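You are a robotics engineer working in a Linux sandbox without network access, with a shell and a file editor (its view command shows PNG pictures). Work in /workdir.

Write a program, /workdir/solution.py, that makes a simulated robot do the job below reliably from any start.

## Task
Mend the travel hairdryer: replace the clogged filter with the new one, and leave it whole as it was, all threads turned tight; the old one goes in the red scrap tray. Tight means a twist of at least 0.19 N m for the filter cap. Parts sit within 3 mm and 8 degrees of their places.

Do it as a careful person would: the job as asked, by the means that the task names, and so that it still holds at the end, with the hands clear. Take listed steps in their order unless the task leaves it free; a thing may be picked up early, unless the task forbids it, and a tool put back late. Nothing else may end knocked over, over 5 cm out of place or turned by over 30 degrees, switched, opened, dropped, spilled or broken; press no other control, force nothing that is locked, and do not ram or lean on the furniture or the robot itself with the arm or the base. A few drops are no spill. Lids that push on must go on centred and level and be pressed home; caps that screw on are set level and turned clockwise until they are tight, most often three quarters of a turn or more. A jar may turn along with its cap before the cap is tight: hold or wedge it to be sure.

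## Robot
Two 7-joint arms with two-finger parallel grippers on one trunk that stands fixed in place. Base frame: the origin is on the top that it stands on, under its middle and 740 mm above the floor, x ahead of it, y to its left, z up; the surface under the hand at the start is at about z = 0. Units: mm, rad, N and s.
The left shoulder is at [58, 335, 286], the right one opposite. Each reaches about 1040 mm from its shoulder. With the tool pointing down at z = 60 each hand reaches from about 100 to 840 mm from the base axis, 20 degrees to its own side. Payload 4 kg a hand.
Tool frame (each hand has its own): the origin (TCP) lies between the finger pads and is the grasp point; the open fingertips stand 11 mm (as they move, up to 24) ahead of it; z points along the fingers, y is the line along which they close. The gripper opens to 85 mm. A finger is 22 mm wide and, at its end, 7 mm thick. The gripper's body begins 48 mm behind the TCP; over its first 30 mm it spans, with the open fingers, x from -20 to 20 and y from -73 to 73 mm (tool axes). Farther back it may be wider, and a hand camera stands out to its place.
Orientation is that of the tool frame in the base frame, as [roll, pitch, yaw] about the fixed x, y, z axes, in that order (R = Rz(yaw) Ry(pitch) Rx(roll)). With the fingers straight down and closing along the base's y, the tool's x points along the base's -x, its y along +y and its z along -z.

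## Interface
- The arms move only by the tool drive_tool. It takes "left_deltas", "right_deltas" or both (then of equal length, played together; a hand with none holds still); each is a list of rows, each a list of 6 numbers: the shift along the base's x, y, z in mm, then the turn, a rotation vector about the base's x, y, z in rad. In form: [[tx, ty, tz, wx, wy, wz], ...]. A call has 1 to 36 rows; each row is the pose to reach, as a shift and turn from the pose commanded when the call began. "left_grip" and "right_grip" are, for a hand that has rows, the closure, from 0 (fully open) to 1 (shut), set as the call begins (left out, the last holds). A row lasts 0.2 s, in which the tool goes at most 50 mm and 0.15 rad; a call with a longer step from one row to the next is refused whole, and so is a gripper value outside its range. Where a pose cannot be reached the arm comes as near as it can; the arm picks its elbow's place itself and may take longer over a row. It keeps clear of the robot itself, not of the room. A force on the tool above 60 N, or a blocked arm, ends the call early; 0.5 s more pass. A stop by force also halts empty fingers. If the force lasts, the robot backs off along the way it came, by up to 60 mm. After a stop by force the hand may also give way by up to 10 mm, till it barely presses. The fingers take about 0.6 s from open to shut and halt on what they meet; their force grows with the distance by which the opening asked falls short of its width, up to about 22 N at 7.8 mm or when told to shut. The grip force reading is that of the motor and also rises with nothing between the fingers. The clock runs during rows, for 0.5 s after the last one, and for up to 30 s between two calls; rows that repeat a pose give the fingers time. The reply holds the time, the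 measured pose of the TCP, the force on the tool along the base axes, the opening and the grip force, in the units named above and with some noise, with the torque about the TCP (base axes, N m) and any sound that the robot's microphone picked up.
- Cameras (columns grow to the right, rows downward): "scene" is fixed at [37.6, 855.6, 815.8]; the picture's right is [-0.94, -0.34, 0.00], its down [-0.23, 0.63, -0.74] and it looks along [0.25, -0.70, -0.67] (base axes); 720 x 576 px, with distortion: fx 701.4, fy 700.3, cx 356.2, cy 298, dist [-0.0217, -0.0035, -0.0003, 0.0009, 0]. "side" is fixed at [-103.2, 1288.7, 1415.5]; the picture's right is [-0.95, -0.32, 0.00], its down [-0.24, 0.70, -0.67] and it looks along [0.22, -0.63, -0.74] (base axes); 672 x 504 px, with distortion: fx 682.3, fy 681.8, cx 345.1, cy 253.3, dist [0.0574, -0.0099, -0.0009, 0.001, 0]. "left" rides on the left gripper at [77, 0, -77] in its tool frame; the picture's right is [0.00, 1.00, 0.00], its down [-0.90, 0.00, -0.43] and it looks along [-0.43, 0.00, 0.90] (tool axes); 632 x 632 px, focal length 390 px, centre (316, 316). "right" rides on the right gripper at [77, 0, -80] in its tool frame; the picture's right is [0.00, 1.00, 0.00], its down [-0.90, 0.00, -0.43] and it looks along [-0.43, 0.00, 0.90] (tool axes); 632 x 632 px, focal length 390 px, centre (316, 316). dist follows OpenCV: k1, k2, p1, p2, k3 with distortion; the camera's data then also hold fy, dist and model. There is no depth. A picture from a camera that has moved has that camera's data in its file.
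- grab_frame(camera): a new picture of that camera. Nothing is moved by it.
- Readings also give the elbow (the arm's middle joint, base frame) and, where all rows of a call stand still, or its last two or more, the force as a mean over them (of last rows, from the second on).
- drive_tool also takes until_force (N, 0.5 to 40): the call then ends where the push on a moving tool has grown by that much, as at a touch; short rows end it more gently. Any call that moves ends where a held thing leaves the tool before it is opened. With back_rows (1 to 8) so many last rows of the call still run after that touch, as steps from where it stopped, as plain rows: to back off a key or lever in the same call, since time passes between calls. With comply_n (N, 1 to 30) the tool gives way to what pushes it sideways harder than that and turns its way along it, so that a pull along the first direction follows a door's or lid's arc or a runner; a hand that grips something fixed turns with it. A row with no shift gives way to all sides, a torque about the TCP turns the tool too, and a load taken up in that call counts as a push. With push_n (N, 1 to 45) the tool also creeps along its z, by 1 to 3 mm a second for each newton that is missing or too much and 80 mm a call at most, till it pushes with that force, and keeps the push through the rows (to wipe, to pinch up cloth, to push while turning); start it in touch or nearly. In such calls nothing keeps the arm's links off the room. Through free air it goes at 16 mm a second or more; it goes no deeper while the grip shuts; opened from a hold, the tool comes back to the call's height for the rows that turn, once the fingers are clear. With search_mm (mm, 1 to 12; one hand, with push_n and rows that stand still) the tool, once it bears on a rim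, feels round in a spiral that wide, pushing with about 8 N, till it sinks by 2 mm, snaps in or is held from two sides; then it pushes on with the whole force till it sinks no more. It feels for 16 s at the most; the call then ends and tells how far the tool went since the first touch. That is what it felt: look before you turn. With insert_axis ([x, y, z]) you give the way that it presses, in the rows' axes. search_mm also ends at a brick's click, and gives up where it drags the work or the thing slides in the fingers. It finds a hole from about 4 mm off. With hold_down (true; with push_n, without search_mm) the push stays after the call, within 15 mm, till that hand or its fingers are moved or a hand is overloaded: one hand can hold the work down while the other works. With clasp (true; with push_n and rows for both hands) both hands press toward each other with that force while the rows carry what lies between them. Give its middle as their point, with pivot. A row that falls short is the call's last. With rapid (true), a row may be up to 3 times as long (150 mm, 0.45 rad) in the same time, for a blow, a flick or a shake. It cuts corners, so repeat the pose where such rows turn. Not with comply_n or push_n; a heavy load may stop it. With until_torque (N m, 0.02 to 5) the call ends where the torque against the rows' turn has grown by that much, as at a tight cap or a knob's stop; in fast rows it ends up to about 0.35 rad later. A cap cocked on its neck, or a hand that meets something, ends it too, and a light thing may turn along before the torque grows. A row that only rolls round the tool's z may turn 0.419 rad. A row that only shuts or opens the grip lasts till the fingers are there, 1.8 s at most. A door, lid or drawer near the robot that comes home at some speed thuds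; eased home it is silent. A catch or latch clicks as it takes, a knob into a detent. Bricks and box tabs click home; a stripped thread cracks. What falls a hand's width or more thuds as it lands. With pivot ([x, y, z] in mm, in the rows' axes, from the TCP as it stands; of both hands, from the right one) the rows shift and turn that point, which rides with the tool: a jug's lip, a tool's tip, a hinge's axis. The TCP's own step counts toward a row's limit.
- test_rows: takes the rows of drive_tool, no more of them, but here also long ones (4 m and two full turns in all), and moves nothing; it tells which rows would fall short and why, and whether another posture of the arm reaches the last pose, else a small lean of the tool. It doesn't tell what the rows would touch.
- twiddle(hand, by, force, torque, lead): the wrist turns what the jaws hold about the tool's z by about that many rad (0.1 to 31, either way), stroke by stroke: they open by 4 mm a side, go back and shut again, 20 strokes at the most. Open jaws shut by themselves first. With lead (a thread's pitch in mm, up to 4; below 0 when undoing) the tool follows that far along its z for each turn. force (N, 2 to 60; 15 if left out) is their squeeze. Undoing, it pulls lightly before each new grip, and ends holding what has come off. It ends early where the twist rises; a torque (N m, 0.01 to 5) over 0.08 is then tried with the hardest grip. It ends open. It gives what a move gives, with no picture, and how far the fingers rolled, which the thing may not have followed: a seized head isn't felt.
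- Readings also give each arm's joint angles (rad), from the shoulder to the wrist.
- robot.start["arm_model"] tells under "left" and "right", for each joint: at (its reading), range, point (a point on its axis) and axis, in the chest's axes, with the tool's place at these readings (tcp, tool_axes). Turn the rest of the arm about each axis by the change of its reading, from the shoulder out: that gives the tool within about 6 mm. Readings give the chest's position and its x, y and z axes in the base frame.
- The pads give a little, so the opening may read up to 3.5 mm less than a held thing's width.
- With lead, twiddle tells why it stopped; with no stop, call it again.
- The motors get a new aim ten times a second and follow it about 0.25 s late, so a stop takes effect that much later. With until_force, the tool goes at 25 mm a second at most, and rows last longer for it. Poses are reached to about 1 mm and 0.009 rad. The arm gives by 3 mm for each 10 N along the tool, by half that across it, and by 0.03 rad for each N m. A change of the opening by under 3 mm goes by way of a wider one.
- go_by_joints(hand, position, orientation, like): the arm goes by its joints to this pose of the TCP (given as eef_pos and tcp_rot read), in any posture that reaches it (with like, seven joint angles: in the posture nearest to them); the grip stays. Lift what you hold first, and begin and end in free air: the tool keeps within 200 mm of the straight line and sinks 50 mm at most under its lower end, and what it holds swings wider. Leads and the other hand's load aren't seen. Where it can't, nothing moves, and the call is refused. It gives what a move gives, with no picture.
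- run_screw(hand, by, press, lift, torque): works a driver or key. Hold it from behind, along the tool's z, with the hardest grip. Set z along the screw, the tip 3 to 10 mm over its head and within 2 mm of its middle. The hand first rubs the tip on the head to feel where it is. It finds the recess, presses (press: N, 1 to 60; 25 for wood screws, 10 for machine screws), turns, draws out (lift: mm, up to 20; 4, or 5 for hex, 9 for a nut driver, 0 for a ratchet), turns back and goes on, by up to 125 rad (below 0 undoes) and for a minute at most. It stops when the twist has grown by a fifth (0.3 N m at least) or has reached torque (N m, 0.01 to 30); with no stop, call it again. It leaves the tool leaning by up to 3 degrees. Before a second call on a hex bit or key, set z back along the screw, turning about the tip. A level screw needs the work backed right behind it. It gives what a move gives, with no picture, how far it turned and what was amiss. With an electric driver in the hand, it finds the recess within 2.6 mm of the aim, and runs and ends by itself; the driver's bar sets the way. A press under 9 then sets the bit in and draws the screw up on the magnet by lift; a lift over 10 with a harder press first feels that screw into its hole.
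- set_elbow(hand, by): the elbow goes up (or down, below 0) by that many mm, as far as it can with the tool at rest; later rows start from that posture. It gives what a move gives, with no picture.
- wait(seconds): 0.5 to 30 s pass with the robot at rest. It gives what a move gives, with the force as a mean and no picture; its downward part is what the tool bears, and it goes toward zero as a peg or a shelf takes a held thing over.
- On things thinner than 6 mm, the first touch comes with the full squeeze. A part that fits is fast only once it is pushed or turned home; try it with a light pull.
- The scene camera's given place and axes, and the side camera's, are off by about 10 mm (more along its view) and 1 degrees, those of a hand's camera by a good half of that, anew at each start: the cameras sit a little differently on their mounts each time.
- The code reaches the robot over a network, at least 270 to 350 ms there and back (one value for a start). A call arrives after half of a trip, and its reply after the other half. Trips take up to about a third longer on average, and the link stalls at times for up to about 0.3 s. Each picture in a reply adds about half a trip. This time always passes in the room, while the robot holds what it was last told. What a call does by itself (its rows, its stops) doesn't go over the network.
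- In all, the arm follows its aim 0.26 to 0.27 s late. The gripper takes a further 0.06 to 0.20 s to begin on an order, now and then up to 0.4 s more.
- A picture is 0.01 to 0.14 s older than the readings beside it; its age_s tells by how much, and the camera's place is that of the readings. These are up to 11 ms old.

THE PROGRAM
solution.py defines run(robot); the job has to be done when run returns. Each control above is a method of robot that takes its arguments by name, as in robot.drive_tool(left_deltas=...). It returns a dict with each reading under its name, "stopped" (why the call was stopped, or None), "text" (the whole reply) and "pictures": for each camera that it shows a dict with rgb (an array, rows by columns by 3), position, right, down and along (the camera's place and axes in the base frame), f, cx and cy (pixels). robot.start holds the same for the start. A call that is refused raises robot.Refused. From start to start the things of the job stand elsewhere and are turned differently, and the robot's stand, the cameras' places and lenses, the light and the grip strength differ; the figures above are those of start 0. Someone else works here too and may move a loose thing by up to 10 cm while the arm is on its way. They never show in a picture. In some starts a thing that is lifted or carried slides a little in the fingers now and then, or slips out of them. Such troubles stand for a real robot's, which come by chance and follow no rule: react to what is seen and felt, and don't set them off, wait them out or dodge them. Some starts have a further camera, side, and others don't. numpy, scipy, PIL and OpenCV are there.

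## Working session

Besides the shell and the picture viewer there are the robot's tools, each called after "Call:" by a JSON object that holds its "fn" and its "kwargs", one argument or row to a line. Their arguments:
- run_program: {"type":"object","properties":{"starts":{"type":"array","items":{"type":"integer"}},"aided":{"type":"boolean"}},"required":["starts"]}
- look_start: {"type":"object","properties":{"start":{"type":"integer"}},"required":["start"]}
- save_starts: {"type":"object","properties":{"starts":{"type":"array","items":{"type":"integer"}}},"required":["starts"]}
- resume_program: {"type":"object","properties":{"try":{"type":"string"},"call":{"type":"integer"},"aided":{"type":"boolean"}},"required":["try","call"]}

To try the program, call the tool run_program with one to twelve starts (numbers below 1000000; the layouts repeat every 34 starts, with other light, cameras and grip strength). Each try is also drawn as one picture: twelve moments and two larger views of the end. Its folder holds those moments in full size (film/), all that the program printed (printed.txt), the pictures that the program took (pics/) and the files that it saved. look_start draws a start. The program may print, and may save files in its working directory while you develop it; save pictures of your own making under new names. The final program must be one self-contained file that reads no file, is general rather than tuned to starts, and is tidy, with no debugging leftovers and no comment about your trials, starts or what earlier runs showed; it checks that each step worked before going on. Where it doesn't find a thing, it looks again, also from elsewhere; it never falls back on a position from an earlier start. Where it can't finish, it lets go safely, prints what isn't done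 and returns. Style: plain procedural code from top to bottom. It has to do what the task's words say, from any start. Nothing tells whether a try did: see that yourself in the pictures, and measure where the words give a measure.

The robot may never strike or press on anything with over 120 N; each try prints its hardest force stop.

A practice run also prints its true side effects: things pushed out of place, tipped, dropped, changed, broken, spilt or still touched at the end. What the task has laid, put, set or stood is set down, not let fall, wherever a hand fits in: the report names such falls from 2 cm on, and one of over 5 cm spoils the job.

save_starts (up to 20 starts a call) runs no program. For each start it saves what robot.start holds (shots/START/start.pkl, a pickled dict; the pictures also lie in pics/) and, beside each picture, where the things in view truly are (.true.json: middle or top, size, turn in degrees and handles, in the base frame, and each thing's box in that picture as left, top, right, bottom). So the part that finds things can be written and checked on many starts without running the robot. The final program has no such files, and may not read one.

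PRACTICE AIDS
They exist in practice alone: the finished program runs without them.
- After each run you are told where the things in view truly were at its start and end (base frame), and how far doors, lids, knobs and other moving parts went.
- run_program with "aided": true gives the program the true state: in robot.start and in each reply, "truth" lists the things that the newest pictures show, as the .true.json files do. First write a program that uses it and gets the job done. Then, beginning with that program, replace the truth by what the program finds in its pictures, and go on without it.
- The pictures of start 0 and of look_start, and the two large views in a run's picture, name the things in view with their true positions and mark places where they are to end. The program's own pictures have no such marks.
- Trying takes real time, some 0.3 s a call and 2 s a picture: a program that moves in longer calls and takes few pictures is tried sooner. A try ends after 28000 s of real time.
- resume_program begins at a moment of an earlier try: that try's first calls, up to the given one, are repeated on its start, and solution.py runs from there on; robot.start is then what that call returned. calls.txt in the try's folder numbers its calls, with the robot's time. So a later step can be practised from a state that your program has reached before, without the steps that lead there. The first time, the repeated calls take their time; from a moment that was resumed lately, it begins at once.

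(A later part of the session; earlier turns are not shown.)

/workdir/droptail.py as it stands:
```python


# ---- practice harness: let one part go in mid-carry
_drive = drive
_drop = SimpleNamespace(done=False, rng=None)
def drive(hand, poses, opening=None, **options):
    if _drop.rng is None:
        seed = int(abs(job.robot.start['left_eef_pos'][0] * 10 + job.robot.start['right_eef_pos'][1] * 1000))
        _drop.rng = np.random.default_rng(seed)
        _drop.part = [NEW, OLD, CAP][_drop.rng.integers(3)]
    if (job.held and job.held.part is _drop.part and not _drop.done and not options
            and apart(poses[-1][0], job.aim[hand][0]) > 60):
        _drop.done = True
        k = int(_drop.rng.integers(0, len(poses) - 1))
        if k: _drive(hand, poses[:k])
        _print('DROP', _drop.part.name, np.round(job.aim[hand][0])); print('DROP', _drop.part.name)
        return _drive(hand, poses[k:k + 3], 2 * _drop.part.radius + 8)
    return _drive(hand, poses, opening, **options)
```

```bash
cd /workdir && ls && wc -l prog.py devtail.py droptail.py && sed -n 1,400p prog.py
```

```text
__pycache__
aided.py
devlib.py
devtail.py
droptail.py
e1.py
e2.py
e3.py
e4.py
e5.py
e6.py
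e7.py
e8.py
gm.py
gp.py
kin.py
lg.py
mont.py
my
pics
prog.py
prog_v1.py
runs
shots
solution.py
st.py
start0
summ.py
summ2.py
vis.py
vis0.py
  911 prog.py
   39 devtail.py
   18 droptail.py
  968 total
"""Replace the clogged filter of the travel hairdryer and screw its cap back on tight.

The hand cameras find the round parts by their concentric edges and are calibrated on the
cap.  Each step looks before it acts, checks its result and is tried again after a setback.
Lengths are in mm and angles in rad, in the base frame.
"""
from types import SimpleNamespace

import cv2
import numpy as np
from scipy.ndimage import map_coordinates
from scipy.optimize import least_squares, minimize
from scipy.spatial.transform import Rotation

HANDS = ("left", "right")
UP = np.array([0.0, 0.0, 1.0])
PINCH = np.array([0.0, 0.0, 15.0])  # where the fingertips bear on a part, in the tool frame
WRIST = 309.5  # from the TCP back to the wrist
CARRY_Z, AIM_Z, LOOK_Z, SURVEY_Z = 220.0, 260.0, 300.0, 400.0
NECK_Z = 144.0  # top of the dryer's threaded neck
TRAY_FLOOR, TRAY_RIM, TRAY_SIZE = 4.0, 25.0, (108.0, 83.0)
LEANS = np.radians([0, 8, -8, 16, -16, 24, -24, 32, -32])
MOUNT_SPREAD = np.array([4.0, 4.0, 4.0, 0.01, 0.01, 0.01])
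TIGHT = 0.35  # N m

# seat: height of the underside in the dryer; pinch: depth of the grasp under the top face;
# rings: radii of the edges on the top face; chance: the ring score that other things reach;
# faintest: the part's own score in poor light; tone: brightness of the face against the table;
# contrast: its brightness against the part's own rim.
CAP = SimpleNamespace(name="cap", radius=28.5, height=31.5, seat=135.0, pinch=20.0,
                      rings=(4.9, 8.35, 10.0, 12.85, 14.5, 17.35, 19.05, 21.7),
                      chance=0.4, faintest=0.45, tone=(0.0, 0.85), contrast=(0.6, 9.0))
NEW = SimpleNamespace(name="new filter", radius=19.0, height=22.0, seat=138.0, pinch=7.5,
                      rings=(16.3, 19.1),
                      chance=0.9, faintest=0.75, tone=(0.6, 9.0), contrast=(0.66, 9.0))
OLD = SimpleNamespace(name="clogged filter", radius=19.0, height=22.0, seat=138.0, pinch=7.5,
                      rings=(16.3, 19.1),
                      chance=0.9, faintest=0.75, tone=(0.2, 1.5), contrast=(0.0, 0.8))
WELL = SimpleNamespace(name="empty well", radius=19.0, height=0.0, seat=137.2,
                       rings=(5.0, 6.2, 10.0, 11.2, 15.0, 16.2),
                       chance=0.9, faintest=0.75, tone=(0.0, 1.5), contrast=(0.0, 99.0))

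job = SimpleNamespace()


class Setback(Exception):
    """Something is not as it should be; the step starts over."""


# ---------------------------------------------------------------- geometry

def unit(angle):
    return np.array([np.cos(angle), np.sin(angle), 0.0])


def wrap(angle):
    return (angle + np.pi) % (2 * np.pi) - np.pi


def apart(a, b):
    """Horizontal distance between two points."""
    return float(np.hypot(a[0] - b[0], a[1] - b[1]))


def bearing(origin, p):
    return np.arctan2(p[1] - origin[1], p[0] - origin[0])


def at_height(p, z):
    return np.array([p[0], p[1], z])


def frame(yaw, lean=0.0):
    """Tool axes with the fingers down, the camera toward yaw and the hand leaning that way."""
    return Rotation.from_euler("xyz", [np.pi, lean, yaw]).as_matrix()


def yaw_and_lean(axes):
    return np.arctan2(axes[1, 1], axes[0, 1]) + np.pi / 2, np.arcsin(-axes[2, 0])


# ---------------------------------------------------------------- pictures

def look(hand):
    pic = job.robot.grab_frame(camera=hand)["pictures"][hand]
    return SimpleNamespace(
        hand=hand, rgb=pic["rgb"], eye=np.array(pic["position"], float), f=pic["f"],
        axes=np.column_stack([pic["right"], pic["down"], pic["along"]]),
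        lens=np.array([[pic["f"], 0, pic["cx"]], [0, pic["f"], pic["cy"]], [0, 0, 1]]),
        tone=np.median(pic["rgb"][:370:4, ::4]))


def camera(shot, mount=None):
    """Place and axes of the camera, corrected for how it really sits on its mount."""
    mount = job.mount[shot.hand] if mount is None else mount
    return shot.eye + shot.axes @ mount[:3], shot.axes @ Rotation.from_rotvec(mount[3:]).as_matrix()


def flatten(shot, middle, half, res):
    """The picture as a map of the level plane through middle: columns along x, rows along y."""
    eye, axes = camera(shot)
    n = int(half / res)
    corner = middle - [n * res, n * res, 0]
    warp = shot.lens @ axes.T @ np.column_stack([[res, 0, 0], [0, res, 0], corner - eye])
    flags = cv2.INTER_CUBIC | cv2.WARP_INVERSE_MAP
    return np.float32(cv2.warpPerspective(shot.rgb, warp, (2 * n + 1, 2 * n + 1), flags=flags))


def footprint(shot, z):
    """Middle, half width and resolution of what the picture shows of the plane at z."""
    eye, axes = camera(shot)
    ray = axes @ [0, -0.15, 1]
    res = (eye[2] - z) / shot.f
    return eye + ray * (z - eye[2]) / ray[2], 420 * res, res


def edge_field(flat):
    """Edges as complex numbers of twice their direction, evened out for local contrast."""
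    smooth = cv2.GaussianBlur(np.sqrt(flat * 255), (0, 0), 1.0)
    slope = (cv2.Sobel(smooth, -1, 1, 0) + 1j * cv2.Sobel(smooth, -1, 0, 1)) / 8
    power = cv2.GaussianBlur((abs(slope) ** 2).mean(2), (0, 0), 4)
    return (slope ** 2).mean(2) / (power + 2.25)


def pixel_offsets(n):
    return np.arange(-n, n + 1) + 1j * np.arange(-n, n + 1)[:, None]


def ring_map(field, radii):
    """For each pixel, how well the edges around it follow circles of these radii."""
    offsets = pixel_offsets(int(max(radii)) + 4)
    weight = sum(np.exp(-0.5 * (abs(offsets) - r) ** 2) for r in radii)
    kernel = weight / weight.sum() * np.exp(2j * np.angle(offsets))
    return sum(cv2.filter2D(np.float32(f), -1, k, borderType=cv2.BORDER_CONSTANT)
               for f, k in ((field.real, kernel.real), (field.imag, kernel.imag)))


def measure(shot, part, guess, reach, rise):
    """Fit the part's top face within reach of guess, and within rise of its height.

    In the result, level is the face's middle if it is at the guessed height, and top is
    that middle with the height taken from the apparent size.
    """
    eye, axes = camera(shot)
    ray = guess - eye
    res = 0.9 * np.linalg.norm(ray) / shot.f
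    flat = flatten(shot, guess, reach + 1.3 * part.radius + 6 * res, res)
    field, radii = edge_field(flat), np.array(part.rings) / res
    n, k = len(flat) // 2, int(reach / res) + 1
    starts = []
    spread = rise / -ray[2]
    for scale in np.linspace(1 - spread, 1 + spread, 2 * int(np.ceil(spread * radii[-1])) + 1):
        scores = ring_map(field, radii * scale)[n - k:n + k + 1, n - k:n + k + 1]
        row, col = np.unravel_index(scores.argmax(), scores.shape)
        starts.append((scores.max(), [col - k, row - k, scale * radii[-1], scale * radii[-1]]))
    start = np.array(max(starts)[1])

    circles = np.concatenate([r / part.rings[-1] * np.exp(1j * np.arange(0, 2 * np.pi, 0.8 / r))
                              for r in part.rings])
    heading = np.exp(1j * bearing(eye, guess))
    normals = np.conj(circles * heading / abs(circles)) ** 2
    smooth = cv2.GaussianBlur(field.real, (0, 0), 0.7) + 1j * cv2.GaussianBlur(field.imag, (0, 0), 0.7)

    def misfit(v):
        z = complex(n + v[0], n + v[1]) + heading * (v[2] * circles.real + 1j * v[3] * circles.imag)
        return -(map_coordinates(smooth, [z.imag, z.real], order=1) * normals).real.mean()

    play = np.array([2.5, 2.5, 0.15 * start[2], 0.08 * start[3]])
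    options = dict(initial_simplex=np.vstack([start, start + 0.7 * np.eye(4)]), xatol=0.02, fatol=1e-3)
    fit = minimize(misfit, start, method="Nelder-Mead", options=options,
                   bounds=list(zip(start - play, start + play)))
    x, y, along, across = fit.x
    level = guess + [x * res, y * res, 0]
    top = eye + (level - eye) * radii[-1] / across
    r = abs(pixel_offsets(n) - complex(x, y)) * part.rings[-1] / across
    face, rim = np.median(flat[r < 14]), np.median(flat[abs(r - 17.7) < 0.5 + res / 2])
    oval = abs(along / across - 1)
    return SimpleNamespace(
        shot=shot, level=level, top=top, in_camera=axes.T @ (top - eye), score=-fit.fun, oval=oval,
        tilt=oval / max(apart(level, eye) / -ray[2], 0.3), tone=face / shot.tone, contrast=face / (rim + 1))


def shows(seen, part):
    """Whether the part is where it is expected, be it in shadow or partly hidden."""
    return seen.score > part.faintest and seen.oval < 0.15


def resembles(seen, part):
    """Whether something found anywhere looks like this part and no other."""
    return (seen.score > part.chance + 0.05 and seen.oval < 0.08
            and part.tone[0] <= seen.tone < part.tone[1]
            and part.contrast[0] <= seen.contrast < part.contrast[1])


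def candidates(shot, part, z):
    """The places in one picture where the part may have its top face at height z."""
    middle, half, res = footprint(shot, z)
    scores = ring_map(edge_field(flatten(shot, middle, half, res)), np.array(part.rings) / res)
    n, found = len(scores) // 2, []
    for _ in range(5):
        row, col = np.unravel_index(scores.argmax(), scores.shape)
        cv2.circle(scores, (int(col), int(row)), int(part.radius / res), 0, -1)
        seen = measure(shot, part, middle + [(col - n) * res, (row - n) * res, 0], reach=3, rise=0)
        if resembles(seen, part) and all(apart(seen.level, p) > 20 for p in job.place.values()):
            found.append(seen)
    return found


def find_round(shots, part, z):
    """The sightings of the part on which the pictures agree best; empty if there is doubt."""
    views = [candidates(shot, part, z) for shot in shots]
    best, evidence = [], 0.45
    for first in sum(views, []):
        near = ([s for s in view if apart(s.level, first.level) < 20] for view in views)
        group = [max(n, key=lambda s: s.score) for n in near if n]
        total = sum(s.score - part.chance for s in group)
        if total > evidence:
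            best, evidence = group, total
    return best


def find_tray(shots, tolerance):
    """Middle and yaw of the red outline nearest to the tray in size, or None."""
    best = None
    for shot in shots:
        middle, half, res = footprint(shot, 0.0)
        flats = [flatten(shot, at_height(middle, z), half, res) for z in (0.0, TRAY_RIM)]
        red = np.all([flat[..., 0] > 1.5 * flat[..., 1:].max(2) + 5 for flat in flats], axis=0)
        for outline in cv2.findContours(np.uint8(red), cv2.RETR_EXTERNAL, cv2.CHAIN_APPROX_SIMPLE)[0]:
            centre, size, turn = cv2.minAreaRect(outline)
            misfit = abs(np.sort(size)[::-1] * res - TRAY_SIZE).sum()
            if misfit < tolerance:
                tolerance = misfit
                best = SimpleNamespace(
                    middle=at_height(middle[:2] + (np.array(centre) - len(red) // 2) * res, TRAY_FLOOR),
                    yaw=np.radians(turn + 90 * (size[1] > size[0])))
    return best


def handle_yaw(shots):
    """Direction from the dryer's axis in which all pictures show its teal and black handle."""
    votes = 1.0
    for shot in shots:
        flat = flatten(shot, at_height(job.axis, 130.0), 150, 2.0)
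        dark = np.float32((flat[..., 0] < 0.5 * shot.tone) & (flat.max(2) > 0))
        rays = cv2.warpPolar(dark, (75, 180), (75, 75), 75, cv2.INTER_LINEAR)[:, 20:70].mean(1)
        votes = votes * (0.2 + np.mean([np.roll(rays, k) for k in range(-5, 6)], axis=0))
    return np.radians(2.0 * np.argmax(votes))


def bare_table(shots, middle, half, res):
    """Map of the radius of plain table that at least one picture shows around each point."""
    bare = 0.0
    for shot in shots:
        flat = cv2.GaussianBlur(flatten(shot, at_height(middle, 0.0), half, res), (0, 0), 1.0)
        smooth = cv2.morphologyEx(flat, cv2.MORPH_GRADIENT, np.ones((3, 3))).max(2) < 0.12 * shot.tone
        plain = smooth & (flat.min(2) > 0.45 * shot.tone) & (flat.max(2) < 1.5 * shot.tone)
        bare = np.maximum(bare, res * cv2.distanceTransform(np.uint8(plain), cv2.DIST_L2, 3))
    return bare


def calibrate():
    """Fit the camera mounts so that the sightings in each group agree; return the groups' places."""
    guesses = np.array([group[0].level for group in job.sightings])

    def errors(v):
        mounts = dict(zip(HANDS, v[:12].reshape(2, 6) * MOUNT_SPREAD))
        places = v[12:].reshape(-1, 3)
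        out = [v[:12], (places[:, 2] - guesses[:, 2]) / 0.3]
        for place, group in zip(places, job.sightings):
            for seen in group:
                eye, axes = camera(seen.shot, mounts[seen.shot.hand])
                due = axes.T @ (place - eye)
                distance, by_size = np.linalg.norm(due), np.linalg.norm(seen.in_camera)
                out.append((due - seen.in_camera * distance / by_size) / (0.2 + 0.001 * distance))
                out.append([(distance - by_size) / (0.3 + (distance / 170) ** 4)])
        return np.concatenate(out)

    fit = least_squares(errors, np.r_[np.zeros(12), guesses.ravel()], loss="soft_l1", f_scale=2.0)
    job.mount = dict(zip(HANDS, fit.x[:12].reshape(2, 6) * MOUNT_SPREAD))
    return fit.x[12:].reshape(-1, 3)


# ---------------------------------------------------------------- room for the hand

def hand_points(opening):
    """Points on the outside of fingers, gripper, wrist and camera, in the tool frame."""
    h = opening / 2
    fingers = [(x, y, z) for x in (-11, 0, 11) for y, z in ((h, 21), (h + 8, 21), (h + 10, 0), (h + 16, -15))]
    body = [(x, y, z) for x in (-20, 20) for y, z in ((h + 24, -30), (63 + h / 4, -48), (63 + h / 4, -78))]
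    wrist = [(r * np.cos(a), r * np.sin(a), z) for a in np.arange(7) * np.pi / 6
             for r, z in ((30, -48), (40, -75), (42, -105), (45, -140), (46, -190), (46, -240))]
    lens = [(x, 20, z) for x in (55, 80, 105) for z in (-65, -100)]
    bracket = [(x, y, z) for x in (45, 90) for y in (0, 45) for z in (-145, -175)]
    half = np.array(fingers + body + wrist + lens + bracket, float)
    return np.vstack([half, half * [1, -1, 1]])


def obstacles(skip=None):
    """What stands on the table, each as an upright wall: its two ends, half thickness and height."""
    axis, along = job.axis, unit(job.handle)
    walls = [(axis, axis, 33, 170), (axis, axis + 145 * along, 24, 146), (axis, axis + 85 * along, 48, 10)]
    walls += [(s, s, 62, 340) for s in job.shoulder.values()] + [(0 * UP, 0 * UP, 70, 1000)]
    walls += [(p, p, 20, 30) for p in job.blocked]
    if job.tray:
        a, b = TRAY_SIZE[0] / 2 * unit(job.tray.yaw), TRAY_SIZE[1] / 2 * unit(job.tray.yaw + np.pi / 2)
        corners = job.tray.middle + np.array([a + b, a - b, -a - b, b - a])
        walls += [(corners[i], corners[i - 1], 2, TRAY_RIM) for i in range(4)]
    for part in (CAP, NEW, OLD):
        if part is not skip and part.name in job.place:
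            top = job.place[part.name]
            walls.append((top, top, part.radius, top[2]))
    return walls


def clearance(points, walls):
    """Distance of each point from the nearest wall, below zero inside it."""
    nearest = np.full(len(points), 1000.0)
    for a, b, thickness, height in walls:
        span, offset = (b - a)[:2], points[:, :2] - a[:2]
        share = np.clip(offset @ span / max(span @ span, 1e-9), 0, 1)
        beside = np.linalg.norm(offset - share[:, None] * span, axis=1) - thickness
        above = points[:, 2] - height
        outside = np.hypot(np.maximum(beside, 0), np.maximum(above, 0))
        nearest = np.minimum(nearest, outside + np.minimum(np.maximum(beside, above), 0))
    return nearest


def in_range(hand, p, axes):
    """Whether the arm spans to this pose and to the carrying height above it."""
    return all(255 < np.linalg.norm(q - WRIST * axes[:, 2] - job.shoulder[hand]) < 715
               for q in (p, at_height(p, CARRY_Z)))


def postures(part, position_for, hands, leans):
    """Hands and tool axes with room to work on the part, best first; position_for gives the TCP."""
    points, walls, found = hand_points(2 * part.radius + 18), obstacles(skip=part), []
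    for hand in hands:
        outward = bearing(job.shoulder[hand], position_for(frame(0)))
        for lean in leans:
            for roll in np.radians(np.arange(-135, 136, 15)):
                axes = frame(outward + roll, lean)
                p = position_for(axes)
                room = clearance(p + points @ axes.T, walls).min() if in_range(hand, p, axes) else 0
                if room > 4:
                    regrasp = 30 * (hand != job.worker) + 20 * (abs(lean) > 0.01) + 20 * abs(lean)
                    camera_out = apart(p + 100 * axes[:, 0], job.axis) / 30
                    found.append((regrasp + 2 * max(0, 20 - room) + 3 * abs(roll) + camera_out, hand, axes))
    return [(hand, axes) for _, hand, axes in sorted(found, key=lambda option: option[0])]


def free_spots(part):
    """Places on bare table, among the things that stand on it, best first."""
    half, res = 400, 2.0
    bare = bare_table(job.survey, job.axis, half, res)[::5, ::5]
    x, y = np.meshgrid(*[c + np.arange(-half, half + 1, 5 * res) for c in job.axis[:2]])
    spots = np.column_stack([x.ravel(), y.ravel(), np.zeros(x.size)])
    walls = obstacles()
    ends = np.array([end[:2] for wall in walls for end in wall[:2]])
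    room = np.minimum(bare.ravel(), clearance(spots, walls))
    usable = (room > part.radius + 12) & np.all((spots[:, :2] > ends.min(0)) & (spots[:, :2] < ends.max(0) + 10), axis=1)
    if job.tray:
        usable &= np.linalg.norm(spots - job.tray.middle, axis=1) > 70
    from_dryer = np.linalg.norm((spots - job.axis)[:, :2], axis=1)
    from_arms = np.min([np.linalg.norm((spots - s)[:, :2], axis=1) for s in job.shoulder.values()], axis=0)
    cost = 0.1 * from_dryer - 0.25 * np.minimum(from_arms, 240) - np.minimum(room, 75)
    return spots[usable][np.argsort(cost[usable])]


# ---------------------------------------------------------------- moving

def measured(hand):
    axes = Rotation.from_euler("xyz", job.reply[hand + "_tcp_rot"]).as_matrix()
    return np.array(job.reply[hand + "_eef_pos"], float), axes


def holds(hand, part):
    return abs(job.reply[hand + "_gripper_width"] - 2 * part.radius) < 5


def rows_to(hand, poses):
    """The poses as rows from the hand's present aim; turns of over half a circle stay continuous."""
    p0, axes0 = job.aim[hand]
    rows, last = [], np.zeros(3)
    for p, axes in poses:
        turn = Rotation.from_matrix(axes @ axes0.T).as_rotvec()
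        if np.linalg.norm(turn - last) > np.pi:
            turn *= 1 - 2 * np.pi / np.linalg.norm(turn)
        rows.append(np.r_[p - p0, turn].tolist())
        last = turn
    return {hand + "_deltas": rows}


def drive(hand, poses, opening=None, **options):
    """Play the poses and tell whether the hand arrived; losing what it holds is a setback."""
    if opening is not None:
        options[hand + "_grip"] = float(np.clip(1 - opening / 85, 0, 1))
    for first in range(0, len(poses), 36):
        batch = poses[first:first + 36]
        job.reply = job.robot.drive_tool(**rows_to(hand, batch), **options)
```

```bash
cd /workdir && sed -n 400,800p prog.py; cat devtail.py; cat droptail.py; cat lg.py st.py mont.py
```

```text
        job.reply = job.robot.drive_tool(**rows_to(hand, batch), **options)
        (p, axes), (goal, goal_axes) = measured(hand), batch[-1]
        arrived = (not job.reply["stopped"] and np.linalg.norm(p - goal) < 10
                   and Rotation.from_matrix(axes @ goal_axes.T).magnitude() < 0.03)
        job.aim[hand] = batch[-1] if arrived else (p, axes)
        if job.held and not holds(job.held.hand, job.held.part):
            name, job.held = job.held.part.name, None
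            raise Setback(f"the {name} has left the fingers")
        if not arrived:
            return False
    return True


def line(start, p, step=40.0):
    """Poses in a straight line from the start pose to p."""
    n = max(1, int(np.ceil(np.linalg.norm(p - start[0]) / step)))
    return [(start[0] + (p - start[0]) * (i + 1) / n, start[1]) for i in range(n)]


def move(hand, p, step=40.0, opening=None):
    if not drive(hand, line(job.aim[hand], p, step), opening):
        raise Setback(f"the {hand} hand did not get to {np.round(p)}")


def rise(hand, z, opening=None):
    """Go straight up to z, as far as the arm can."""
    p = job.aim[hand][0]
    drive(hand, line(job.aim[hand], at_height(p, max(z, p[2])), 30.0), opening)


def set_opening(hand, opening):
    drive(hand, [job.aim[hand]] * 4, opening)


def route(hand, p, axes):
    """Poses up to the carrying height and on to p, in an arc about the nearest arm base."""
    p0, axes0 = job.aim[hand]
    start = at_height(p0, max(p0[2], min(p[2], CARRY_Z)))
    poses = line(job.aim[hand], start) if start[2] > p0[2] + 2 else []
    own = job.shoulder[hand]
    pivot = min(job.shoulder.values(), key=lambda s: min(apart(s, p0), apart(s, p)))
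    (yaw0, lean0), (yaw, lean) = yaw_and_lean(axes0), yaw_and_lean(axes)
    wrist = job.sense[hand] * job.reply[hand + "_joint angles"][6]
    roll0 = wrist + wrap(yaw0 - bearing(own, p0) - wrist)
    a = np.array([bearing(pivot, p0), apart(pivot, p0), start[2], roll0, lean0])
    b = np.array([bearing(pivot, p), apart(pivot, p), p[2], wrap(yaw - bearing(own, p)), lean])
    last = (start, axes0)
    for share in np.linspace(0, 1, 201)[1:]:
        angle, radius, z, roll, tip = a + (b - a) * share
        q = at_height(pivot + radius * unit(angle), z)
        pose = (q, frame(bearing(own, q) + roll, tip))
        turn = Rotation.from_matrix(pose[1] @ last[1].T).magnitude()
        if share == 1 or turn > 0.11 or np.linalg.norm(q - last[0]) > 36:
            poses.append(pose)
            last = pose
    return poses


def can_reach(hand, poses):
    sparse = poses[::-int(np.ceil(len(poses) / 36))][::-1]
    return "fall short" not in job.robot.test_rows(**rows_to(hand, sparse))["text"]


def perch(hand, azimuth, radius=260.0):
    """A pose high over the table, at an azimuth counted toward the arm's own side."""
    shoulder = job.shoulder[hand]
    yaw = np.radians(azimuth) * np.sign(shoulder[1])
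    return at_height(shoulder + radius * unit(yaw), SURVEY_Z), frame(yaw)


def unwind(hand):
    """Bring the arm back into its plain elbow-up posture, high over the table."""
    rise(hand, LOOK_Z)
    shoulder = job.shoulder[hand]
    yaw = bearing(shoulder, job.aim[hand][0])
    p = perch(hand, np.degrees(yaw) * np.sign(shoulder[1]), 320.0)[0]
    job.reply = job.robot.go_by_joints(hand=hand, position=p.tolist(), orientation=[np.pi, 0.0, float(yaw)],
                                       like=[float(job.sense[hand] * yaw), 0.0, 0.0, 1.55, 0.0, 1.6, 0.0])
    job.aim[hand] = measured(hand)


def raise_elbow(hand):
    """Bring the elbow back up if it has swung out to the side."""
    p, axes = job.aim[hand]
    across = unit(bearing(job.shoulder[hand], p - WRIST * axes[:, 2]) + np.pi / 2)
    if abs((job.reply[hand + "_elbow"] - job.shoulder[hand]) @ across) > 100:
        job.reply = job.robot.set_elbow(hand=hand, by=200)


def travel(hand, p, axes, opening=None):
    if not drive(hand, route(hand, p, axes), opening):
        unwind(hand)
        if not drive(hand, route(hand, p, axes), opening):
            raise Setback(f"the {hand} hand did not get to {np.round(p)}")
    raise_elbow(hand)


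def use(hand):
    """Get the other hand out of this one's way."""
    other = HANDS[hand == "left"]
    beside_work = job.axis is not None and job.axis[1] * job.shoulder[other][1] > 0
    p, axes = perch(other, 90 if beside_work else 0)
    if np.linalg.norm(job.aim[other][0] - p) > 20:
        travel(other, p, axes)
    job.active = hand


def hover(part, position_for, hands, leans, opening=None):
    """Bring a hand over its work in a posture that can go straight down; return it, or None."""
    options = postures(part, position_for, hands, leans)[:16]
    for unwound in (False, True):
        if options and unwound:
            unwind(options[0][0])
        for hand, axes in options:
            use(hand)
            p = position_for(axes)
            above = at_height(p, CARRY_Z)
            if (can_reach(hand, route(hand, above, axes) + line((above, axes), p))
                    and drive(hand, route(hand, above, axes), opening)):
                raise_elbow(hand)
                return hand
    return None


def home_in(hand, p):
    """Come down on p in short steps, steering out the arm's own error on the way."""
    for height in (7.0, 4.5, 2.5, 1.2, 0.5, 0.0):
        error = p - measured(hand)[0]
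        if height < 3 and np.linalg.norm(error[:2]) < 0.35:
            break
        move(hand, at_height(job.aim[hand][0] + 0.8 * error, p[2] + height))


def touch(hand, z, step=2.0):
    """Sink gently toward z and tell whether something was met on the way."""
    drive(hand, line(job.aim[hand], at_height(job.aim[hand][0], z), step), until_force=4)
    return bool(job.reply["stopped"])


def twiddle(hand, **options):
    """Turn the cap until the robot tells a reason to stop, and return that reason."""
    for _ in range(4):
        job.reply = job.robot.twiddle(hand=hand, force=25, **options)
        job.aim[hand] = measured(hand)
        if job.reply["stopped"]:
            break
    return str(job.reply["stopped"])


# ---------------------------------------------------------------- looking for things

def look_around(hand=None):
    """Yield ever more pictures: from over the hand's place, then from perches of both arms."""
    shots = []
    if hand:
        use(hand)
        rise(hand, LOOK_Z, None if job.held else 85)
        p = job.aim[hand][0]
        for turn in (-0.7, 0.7):
            shots.append(look(hand))
            drive(hand, route(hand, at_height(p, AIM_Z), frame(bearing(job.shoulder[hand], p) + turn)))
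        shots.append(look(hand))
        yield shots
    for radius in (260.0, 480.0):
        for side in HANDS:
            use(side)
            for azimuth in (-45, 0, 45, 90):
                arrived = drive(side, route(side, *perch(side, azimuth, radius)))
                shots.append(look(side))
                if not arrived:
                    unwind(side)
            yield shots


def on_dryer(top):
    return top[2] > NECK_Z


def search(part):
    """Return the top of a part that is not where it was: on the dryer or on the table."""
    for shots in look_around(job.active):
        for z in (part.seat + part.height, part.height):
            group = find_round(shots, part, z)
            if group:
                return np.mean([seen.level for seen in group], axis=0)
        askew = at_height(job.axis, NECK_Z + part.height)
        seen = max((measure(shot, part, askew, reach=20, rise=8) for shot in shots), key=lambda s: s.score)
        if shows(seen, part) and seen.score > part.chance:
            return seen.level
    raise Setback(f"the {part.name} is not to be seen")


def search_tray():
    for shots in look_around(job.active):
        tray = find_tray(shots, tolerance=25)
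        if tray:
            return tray
    raise Setback("the tray is not to be seen")


def calibrate_on(hand, part, top, yaw):
    """Calibrate a hand's camera by looking at a part from several sides; return the part's top."""
    close = []
    for turn, z in ((0.0, 280.0), (-1.3, 215.0), (1.3, 215.0), (0.3, 192.0)):
        drive(hand, route(hand, at_height(top, z), frame(yaw + turn)), 85)
        seen = measure(look(hand), part, top, reach=25, rise=14)
        if shows(seen, part):
            close.append(seen)
        elif not close:
            break
    if len(close) < 3:
        raise Setback(f"the {part.name} does not show from close by")
    job.sightings.append(close)
    job.calibrated.add(hand)
    return calibrate()[-1]


def confirm(hand, part, reach, rise_by):
    """Look at a part where it was last known to be and return the middle of its top face."""
    guess = job.place.pop(part.name)
    seen = measure(look(hand), part, guess, reach, rise_by)
    if not shows(seen, part):
        raise Setback(f"the {part.name} is not where it was")
    top = job.place[part.name] = seen.top if on_dryer(guess) else seen.level
    if apart(top, guess) > 10:
        raise Setback(f"the {part.name} has moved")
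    return top


# ---------------------------------------------------------------- handling parts

def pick_up(part):
    """Take the part, unless it is in a hand already; the cap is unscrewed if it is on the dryer."""
    if job.held:
        return job.held.hand
    if part.name not in job.place:
        job.place[part.name] = search(part)
    top, opening = job.place[part.name], 2 * part.radius + 18

    def position_for(axes):
        return top - part.pinch * UP - axes @ PINCH

    if on_dryer(top):
        hand, job.axis = job.worker, top
        use(hand)
        travel(hand, at_height(top, CARRY_Z), frame(job.yaw), opening)
    else:
        hand = hover(part, position_for, HANDS, LEANS, opening)
        if not hand:
            raise Setback(f"no hand gets at the {part.name}")
        if hand not in job.calibrated:
            outward = bearing(job.shoulder[hand], top)
            job.place[part.name] = calibrate_on(hand, part, job.place.pop(part.name), outward)
            return pick_up(part)
    axes = job.aim[hand][1]
    top = confirm(hand, part, reach=20, rise_by=12)
    move(hand, position_for(axes) + 40 * UP)
    top = confirm(hand, part, reach=12, rise_by=6)
    grasp = position_for(axes)
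    home_in(hand, grasp + (part.pinch + 10) * UP)
    touch(hand, grasp[2], step=4.0)
    if measured(hand)[0][2] > grasp[2] + 4:
        raise Setback(f"the fingers did not get down around the {part.name}")
    if part is CAP and on_dryer(top):
        if "come off" not in twiddle(hand, by=-16, lead=-3):
            raise Setback("the cap has not come off")
    else:
        set_opening(hand, 0)
    if not holds(hand, part):
        raise Setback(f"the fingers missed the {part.name}")
    del job.place[part.name]
    job.held = SimpleNamespace(part=part, hand=hand, top=axes.T @ (top - grasp), up=axes.T @ UP)
    move(hand, job.aim[hand][0] + 25 * UP, step=5.0)
    rise(hand, CARRY_Z)
    return hand


def resting_on(spot):
    """For given tool axes, where the TCP is when the held part touches down on the spot."""
    held = job.held

    def position_for(axes):
        up = axes @ held.up
        underside = spot + held.part.radius * np.hypot(up[0], up[1]) * UP
        return underside + held.part.height * up - axes @ held.top

    return position_for


def release(top):
    hand, part = job.held.hand, job.held.part
    job.held, job.place[part.name] = None, top
    set_opening(hand, 2 * part.radius + 14)
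    move(hand, job.aim[hand][0] + 40 * UP, step=15.0)
    rise(hand, CARRY_Z)


def set_down(spot):
    """Lower the held part on the spot and let go only once it bears on it."""
    hand, part = job.held.hand, job.held.part
    p = resting_on(spot)(job.aim[hand][1])
    move(hand, p + 36 * UP)
    if not touch(hand, p[2] - 12) or measured(hand)[0][2] > p[2] + part.pinch + 8:
        if spot[2] < TRAY_FLOOR:
            job.blocked.append(spot)
        raise Setback(f"the {part.name} did not come to rest where it should")
    release(spot + part.height * UP)


def set_aside():
    """Stand the held part on a free spot from which the working hand can take it straight."""
    hand, part = job.held.hand, job.held.part
    lean, tried = np.arcsin(-job.held.up[0]), []
    for spot in free_spots(part):
        pinch = spot + (part.height - part.pinch) * UP
        if (any(apart(spot, other) < 40 for other in tried)
                or not postures(part, lambda axes: pinch - axes @ PINCH, [job.worker], [0.0])
                or not postures(part, resting_on(spot), [hand], [lean])):
            continue
        if hover(part, resting_on(spot), [hand], [lean]):
            return set_down(spot)
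        tried.append(spot)
        if len(tried) == 4:
            break
    raise Setback(f"there is no free spot for the {part.name}")


def top_in_hand(shot):
    """Where the held part's top face is from the TCP; one that sits askew is put down again."""
    hand, part = job.held.hand, job.held.part
    p, axes = measured(hand)
    due = p + axes @ job.held.top
    seen = measure(shot, part, due - 5 * UP, reach=12, rise=10)
    if not shows(seen, part) or seen.tilt > 0.06 or apart(seen.top, due) > 6:
        set_aside()
        raise Setback(f"the {part.name} has shifted in the fingers")
    return seen.top - p


def bring_over_neck(part, target):
    """Hold the part level just over the dryer, whose axis is taken from the target seen in it."""
    hand = pick_up(part)
    if hand != job.worker or abs(job.held.up[0]) > 0.05:
        set_aside()
        raise Setback(f"the {part.name} has to be taken again from straight above")
    travel(hand, at_height(job.axis - 15 * unit(job.yaw), AIM_Z), frame(job.yaw))
    shot = look(hand)
    offset = top_in_hand(shot)
    seen = measure(shot, target, at_height(job.axis, target.seat + target.height), reach=12, rise=2)
    if not shows(seen, target):
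        found = search(target)
        if on_dryer(found + target.radius * UP):
            job.axis = found
        raise Setback(f"the {target.name} is not where it was")
    job.axis = seen.level
    move(hand, at_height(job.axis, 166 + part.height) - offset)
    return top_in_hand(look(hand))


def lower_on_neck(part, offset, nudge=0.0):
    """Lower the held part on the dryer's axis until it touches; return the height of its underside."""
    hand = job.worker
    home_in(hand, at_height(job.axis + nudge, NECK_Z + 2 + part.height) - offset)
    if not touch(hand, part.seat - 6 + part.height - offset[2], step=1.5):
        raise Setback(f"the {part.name} met nothing in the dryer")
    return measured(hand)[0][2] + offset[2] - part.height


def check_seated(part):
    """Make sure that the part sits level at its full depth in the dryer."""
    due = at_height(job.axis, part.seat + part.height)
    seen = measure(look(job.worker), part, due + 4 * UP, reach=10, rise=8)
    if not shows(seen, part):
        del job.place[part.name]
        raise Setback(f"the {part.name} is not on the dryer")
    job.place[part.name] = seen.top
    if abs(seen.top[2] - due[2]) > 2.2 or seen.tilt > 0.07:
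        raise Setback(f"the {part.name} does not sit right")


# ---------------------------------------------------------------- the steps

def find_things():
    """Find dryer, new filter and tray, choose the working hand and calibrate the cameras."""
    job.place, job.mount = {}, {hand: np.zeros(6) for hand in HANDS}
    for shots in look_around():
        cap, new = find_round(shots, CAP, CAP.seat + CAP.height), find_round(shots, NEW, NEW.height)
        if cap and new and find_tray(shots, tolerance=30):
            break
    else:
        raise Setback("the dryer, the new filter or the tray is not to be seen")
    job.survey, job.sightings, job.calibrated = shots, [cap, new], set()
    job.axis = calibrate()[0]
    job.handle = handle_yaw([seen.shot for seen in cap])
    hands = [hand for hand in HANDS if in_range(hand, job.axis, frame(0))]
    if not hands:
        raise Setback("the dryer is out of reach")
    job.worker = max(hands, key=lambda hand: apart(job.shoulder[hand], job.axis))
    outward, over = bearing(job.shoulder[job.worker], job.axis), at_height(job.axis, CARRY_Z)

    def crowding(yaw):


# ---- development logging (not part of the final program)
_run, _measure, _calibrate = run, measure, calibrate
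np.set_printoptions(precision=1, suppress=True, linewidth=200)
import sys as _sys
_print = print
def print(*a):
    with open('log.txt', 'a') as f: _print(*a, file=f)
    if str(a[0]).startswith(('Setback', 'Not done')): _print(*a)
def _who():
    f = _sys._getframe(2); names = []
    while f and len(names) < 3:
        if f.f_code.co_name not in ('drive', 'move', '<genexpr>', '<listcomp>'): names.append(f.f_code.co_name)
        f = f.f_back
    return '<'.join(names)
class _Logged:
    def __init__(s, r): s.r, s.start, s.Refused, s.n = r, r.start, r.Refused, 0
    def __getattr__(s, name):
        def call(**kw):
            s.n += 1
            r = getattr(s.r, name)(**kw)
            h = kw.get('hand') or kw.get('camera') or ('left' if 'left_deltas' in kw else 'right')
            if name == 'grab_frame': print(f"#{s.n} look {h} {_who()}")
            elif name == 'test_rows':
                if 'fall short' in r['text']: print(f"#{s.n} test", r['text'][r['text'].find('('):][:110])
            else:
                extra = [l[:170] for l in r['text'].split('\n') if not l.startswith(('left_', 'right_', 'chest', 't:', 'truth', 'stopped')) and 'allow a turn' not in l]
                print(f"#{s.n} {r['t']:.0f}s {name[:5]} {_who()} {h[0]} p{r[h+'_eef_pos']} r{np.round(r[h+'_tcp_rot'][1:],2).tolist()} w{r[h+'_gripper_width']} q{np.round(r[h+'_joint angles'],1).tolist()}", (r['stopped'] or '')[:90], extra or '')
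            return r
        return call
def measure(shot, part, guess, reach, rise):
    s = _measure(shot, part, guess, reach, rise)
    if rise: print(f"    {part.name}: level{s.level} top{s.top} score {s.score:.2f} tilt {np.degrees(s.tilt):.1f} tone {s.tone:.2f} contrast {s.contrast:.2f}")
    return s
def calibrate():
    p = _calibrate(); print("    calib", p.tolist() and np.round(p,1).tolist(), {h: np.r_[m[:3], np.degrees(m[3:])] for h, m in job.mount.items()}); return p
def run(robot):
    _run(_Logged(robot)); print('yaw', getattr(job, 'yaw', None), 'handle', getattr(job, 'handle', None), 'tray', job.tray)


# ---- practice harness: let one part go in mid-carry
_drive = drive
_drop = SimpleNamespace(done=False, rng=None)
def drive(hand, poses, opening=None, **options):
    if _drop.rng is None:
        seed = int(abs(job.robot.start['left_eef_pos'][0] * 10 + job.robot.start['right_eef_pos'][1] * 1000))
        _drop.rng = np.random.default_rng(seed)
        _drop.part = [NEW, OLD, CAP][_drop.rng.integers(3)]
    if (job.held and job.held.part is _drop.part and not _drop.done and not options
            and apart(poses[-1][0], job.aim[hand][0]) > 60):
        _drop.done = True
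        k = int(_drop.rng.integers(0, len(poses) - 1))
        if k: _drive(hand, poses[:k])
        _print('DROP', _drop.part.name, np.round(job.aim[hand][0])); print('DROP', _drop.part.name)
        return _drive(hand, poses[k:k + 3], 2 * _drop.part.radius + 8)
    return _drive(hand, poses, opening, **options)
import sys,re
# compact view of a try's log
for d in sys.argv[1:]:
    print('==',d)
    for l in open(d+'/log.txt'):
        l=l.rstrip()
        if re.match(r'Setback|Not done|Traceback|\w*Error|#\d+ test',l) or 'twidd' in l or 'go_by' in l or 'set_e' in l or ('stopped' in l and 'changed by as much' not in l) or 'touch<lower' in l:
            print(re.sub(r'<insist|<run','',l)[:240])
import sys,re,glob,numpy as np
def vec(s): return np.array([float(x) for x in s.replace(',',' ').split()])
for d in sys.argv[1:]:
    L=open(d+'/log.txt').read().split('\n')
    ins=sum('touch<lower_on_neck<fit' in l for l in L)
    tw=[re.search(r'rolled: ([-\d.]+)',l).group(1)[:5] for l in L if 'twidd' in l and 'rolled' in l]
    slides=[];p=None;low=[]
    for i,l in enumerate(L):
        m=re.search(r' p\[([^\]]*)\]',l)
        if m: p=vec(m.group(1))
        m=re.match(r'    ([a-z ]+): level\[([^\]]*)\] top\[([^\]]*)\] score ([\d.-]+) tilt ([\d.]+)',l)
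        if m:
            top=vec(m.group(3)); sc=float(m.group(4))
            if 'look' in L[i-1] and ('bring_over_neck<' in L[i-1] or 'look<fit_new' in L[i-1]) and 'confirm' not in L[i-1]:
                slides.append(round(top[2]-p[2]-(5 if m.group(1)=='cap' else -7.5),1))
            if sc<(0.7 if m.group(1)=='cap' else 1.1): low.append((m.group(1)[:3],sc))
    fin=[l for l in L if l.startswith('    cap')][-1]
    m=re.search(r'top\[([^\]]*)\].*tilt ([\d.]+)',fin)
    snd=[re.search(r"[^'\[]*(sound|heard)[^'\]]*",l).group(0) for l in L if re.search('sound|heard',l)]
    print(d[5:],'ins',ins,'tw',tw,'slide',[float(s) for s in slides if abs(s)>1.8],'low',low,'fin',vec(m.group(1))[2],m.group(2),'tests',sum(' test ' in l for l in L),'oor',sum('out of reach' in l and 'set_e' not in l for l in L),'unw',sum('go_by' in l for l in L),snd or '')
import sys,cv2,numpy as np
def mont(files,out,cols=3,w=640,labels=None):
    ims=[]
    for i,f in enumerate(files):
        im=cv2.imread(f) if isinstance(f,str) else f
        s=w/max(im.shape[:2]); im=cv2.resize(im,None,fx=s,fy=s,interpolation=cv2.INTER_AREA if s<1 else cv2.INTER_CUBIC)
        c=np.zeros((w,w,3),np.uint8); c[:im.shape[0],:im.shape[1]]=im[:w,:w]
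        l=labels[i] if labels else (f[-32:] if isinstance(f,str) else str(i))
        cv2.putText(c,str(l),(3,14),0,0.45,(0,255,255),1)
        ims.append(c)
    while len(ims)%cols: ims.append(np.zeros_like(ims[0]))
    cv2.imwrite(out,np.vstack([np.hstack(ims[i:i+cols]) for i in range(0,len(ims),cols)]))
if __name__=='__main__':
    mont(sys.argv[4:],sys.argv[1],int(sys.argv[2]),int(sys.argv[3]))
```

```bash
cd /workdir && cp prog.py prog_v2.py && sed -n 795,911p prog.py; ls runs | tail -30
```

```text
    if not hands:
        raise Setback("the dryer is out of reach")
    job.worker = max(hands, key=lambda hand: apart(job.shoulder[hand], job.axis))
    outward, over = bearing(job.shoulder[job.worker], job.axis), at_height(job.axis, CARRY_Z)

    def crowding(yaw):
        points = np.vstack([over + hand_points(85) @ frame(yaw + turn).T for turn in (-1.3, 0, 1.3)])
        return np.maximum(0, 25 - clearance(points, obstacles())).sum() + abs(yaw - outward)

    job.yaw = min(outward + np.linspace(-0.9, 0.9, 7), key=crowding)
    use(job.worker)
    job.axis = job.place[CAP.name] = calibrate_on(job.worker, CAP, job.axis, job.yaw)
    if apart(job.axis, cap[0].level) < 20:
        cap += job.sightings.pop()
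    job.place[NEW.name] = calibrate()[1]
    job.tray = find_tray(shots, tolerance=35)


def take_cap_off():
    hand = pick_up(CAP)
    p, axes = job.aim[hand]
    drive(hand, route(hand, p, frame(bearing(job.shoulder[hand], p), yaw_and_lean(axes)[1])))
    set_aside()
    job.place[OLD.name] = at_height(job.axis, OLD.seat + OLD.height)


def scrap_old_filter():
    tray = job.tray = job.tray or search_tray()
    hand = pick_up(OLD)
    if not hover(OLD, resting_on(tray.middle), [hand], LEANS):
        raise Setback("the hand does not get into the tray")
    move(hand, resting_on(tray.middle)(job.aim[hand][1]) + 110 * UP)
    # The held filter may hide the tray, so its place counts as unknown until it is seen afterwards.
    job.tray, in_view = None, find_tray([look(hand)], tolerance=15)
    if in_view and apart(in_view.middle, tray.middle) > 10:
        raise Setback("the tray has moved")
    set_down(tray.middle)
    shot = look(hand)
    seen = measure(shot, OLD, job.place.pop(OLD.name), reach=35, rise=4)
    job.place[OLD.name] = seen.level if shows(seen, OLD) else search(OLD)
    tray = job.tray = find_tray([shot], tolerance=15) or search_tray()
    offset = job.place[OLD.name] - tray.middle
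    if abs(offset @ unit(tray.yaw)) > 45 or abs(offset @ unit(tray.yaw + np.pi / 2)) > 35:
        raise Setback("the clogged filter is not in the tray")


def fit_new_filter():
    offset = bring_over_neck(NEW, WELL)
    ring = [unit(angle) for angle in np.radians([0, 180, 60, 240, 120, 300])]
    for nudge in [0.0, 0.0] + [r * way for r in (1.3, 2.5) for way in ring]:
        if lower_on_neck(NEW, offset, nudge) < NEW.seat + 2.5:
            release(at_height(job.axis, NEW.seat + NEW.height))
            return check_seated(NEW)
        move(job.worker, job.aim[job.worker][0] + 10 * UP)
        offset = top_in_hand(look(job.worker))
    raise Setback("the new filter does not go in")


def screw_cap_on():
    offset = bring_over_neck(CAP, NEW)
    if offset[2] < CAP.pinch - PINCH[2] - 7:
        set_aside()
        raise Setback("the cap has slid down in the fingers")
    if lower_on_neck(CAP, offset) > NECK_Z + 3:
        raise Setback("the cap does not get down on the neck")
    job.held, job.place[CAP.name] = None, at_height(job.axis, CAP.seat + CAP.height)
    reason = twiddle(job.worker, by=18, lead=3, torque=TIGHT)
    set_opening(job.worker, 85)
    rise(job.worker, CARRY_Z)
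    check_seated(CAP)
    if "torque asked for" not in reason:
        raise Setback("the cap has not become tight")


def insist(step, tries):
    """Run a step until it has worked, lifting the hand clear after each setback."""
    for attempt in range(tries):
        try:
            if attempt:
                if not job.held:
                    set_opening(job.active, job.reply[job.active + "_gripper_width"] + 12)
                rise(job.active, CARRY_Z)
            step()
            return True
        except (Setback, job.robot.Refused) as why:
            print("Setback:", why)
    return False


def clear_away():
    if job.held:
        set_aside()
    for hand in HANDS:
        rise(hand, LOOK_Z, 85)


def run(robot):
    start = robot.start
    chest, chest_axes = np.array(start["chest position"]), np.array(start["chest axes"]).T
    job.robot, job.reply, job.shoulder, job.sense = robot, start, {}, {}
    for hand in HANDS:
        points = np.array(start["arm_model"][hand]["point"]) @ chest_axes.T + chest
        job.shoulder[hand] = at_height(points[0], points[1][2])
        job.sense[hand] = np.sign(start["arm_model"][hand]["axis"][0][2])
    job.aim = {hand: measured(hand) for hand in HANDS}
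    job.active, job.axis, job.tray, job.held, job.blocked = HANDS[0], None, None, None, []

    steps = [("find the dryer, the new filter and the tray", find_things, 2),
             ("take the cap off", take_cap_off, 8),
             ("put the clogged filter in the tray", scrap_old_filter, 8),
             ("fit the new filter", fit_new_filter, 10),
             ("screw the cap on tight", screw_cap_on, 10)]
    while steps and insist(*steps[0][1:]):
        print("Done:", steps.pop(0)[0])
    insist(clear_away, 3)
    for what, _, _ in steps:
        print("Not done:", what)
014_start25
014_start26
014_start27
014_start5
015_start27
016_start8
017_start21
017_start27
017_start28
017_start29
017_start30
017_start31
017_start32
017_start33
017_start41
017_start43
017_start49
017_start57
018_start10
018_start12
018_start14
018_start16
018_start18
018_start19
018_start2
018_start24
018_start25
018_start30
018_start33
018_start6
```

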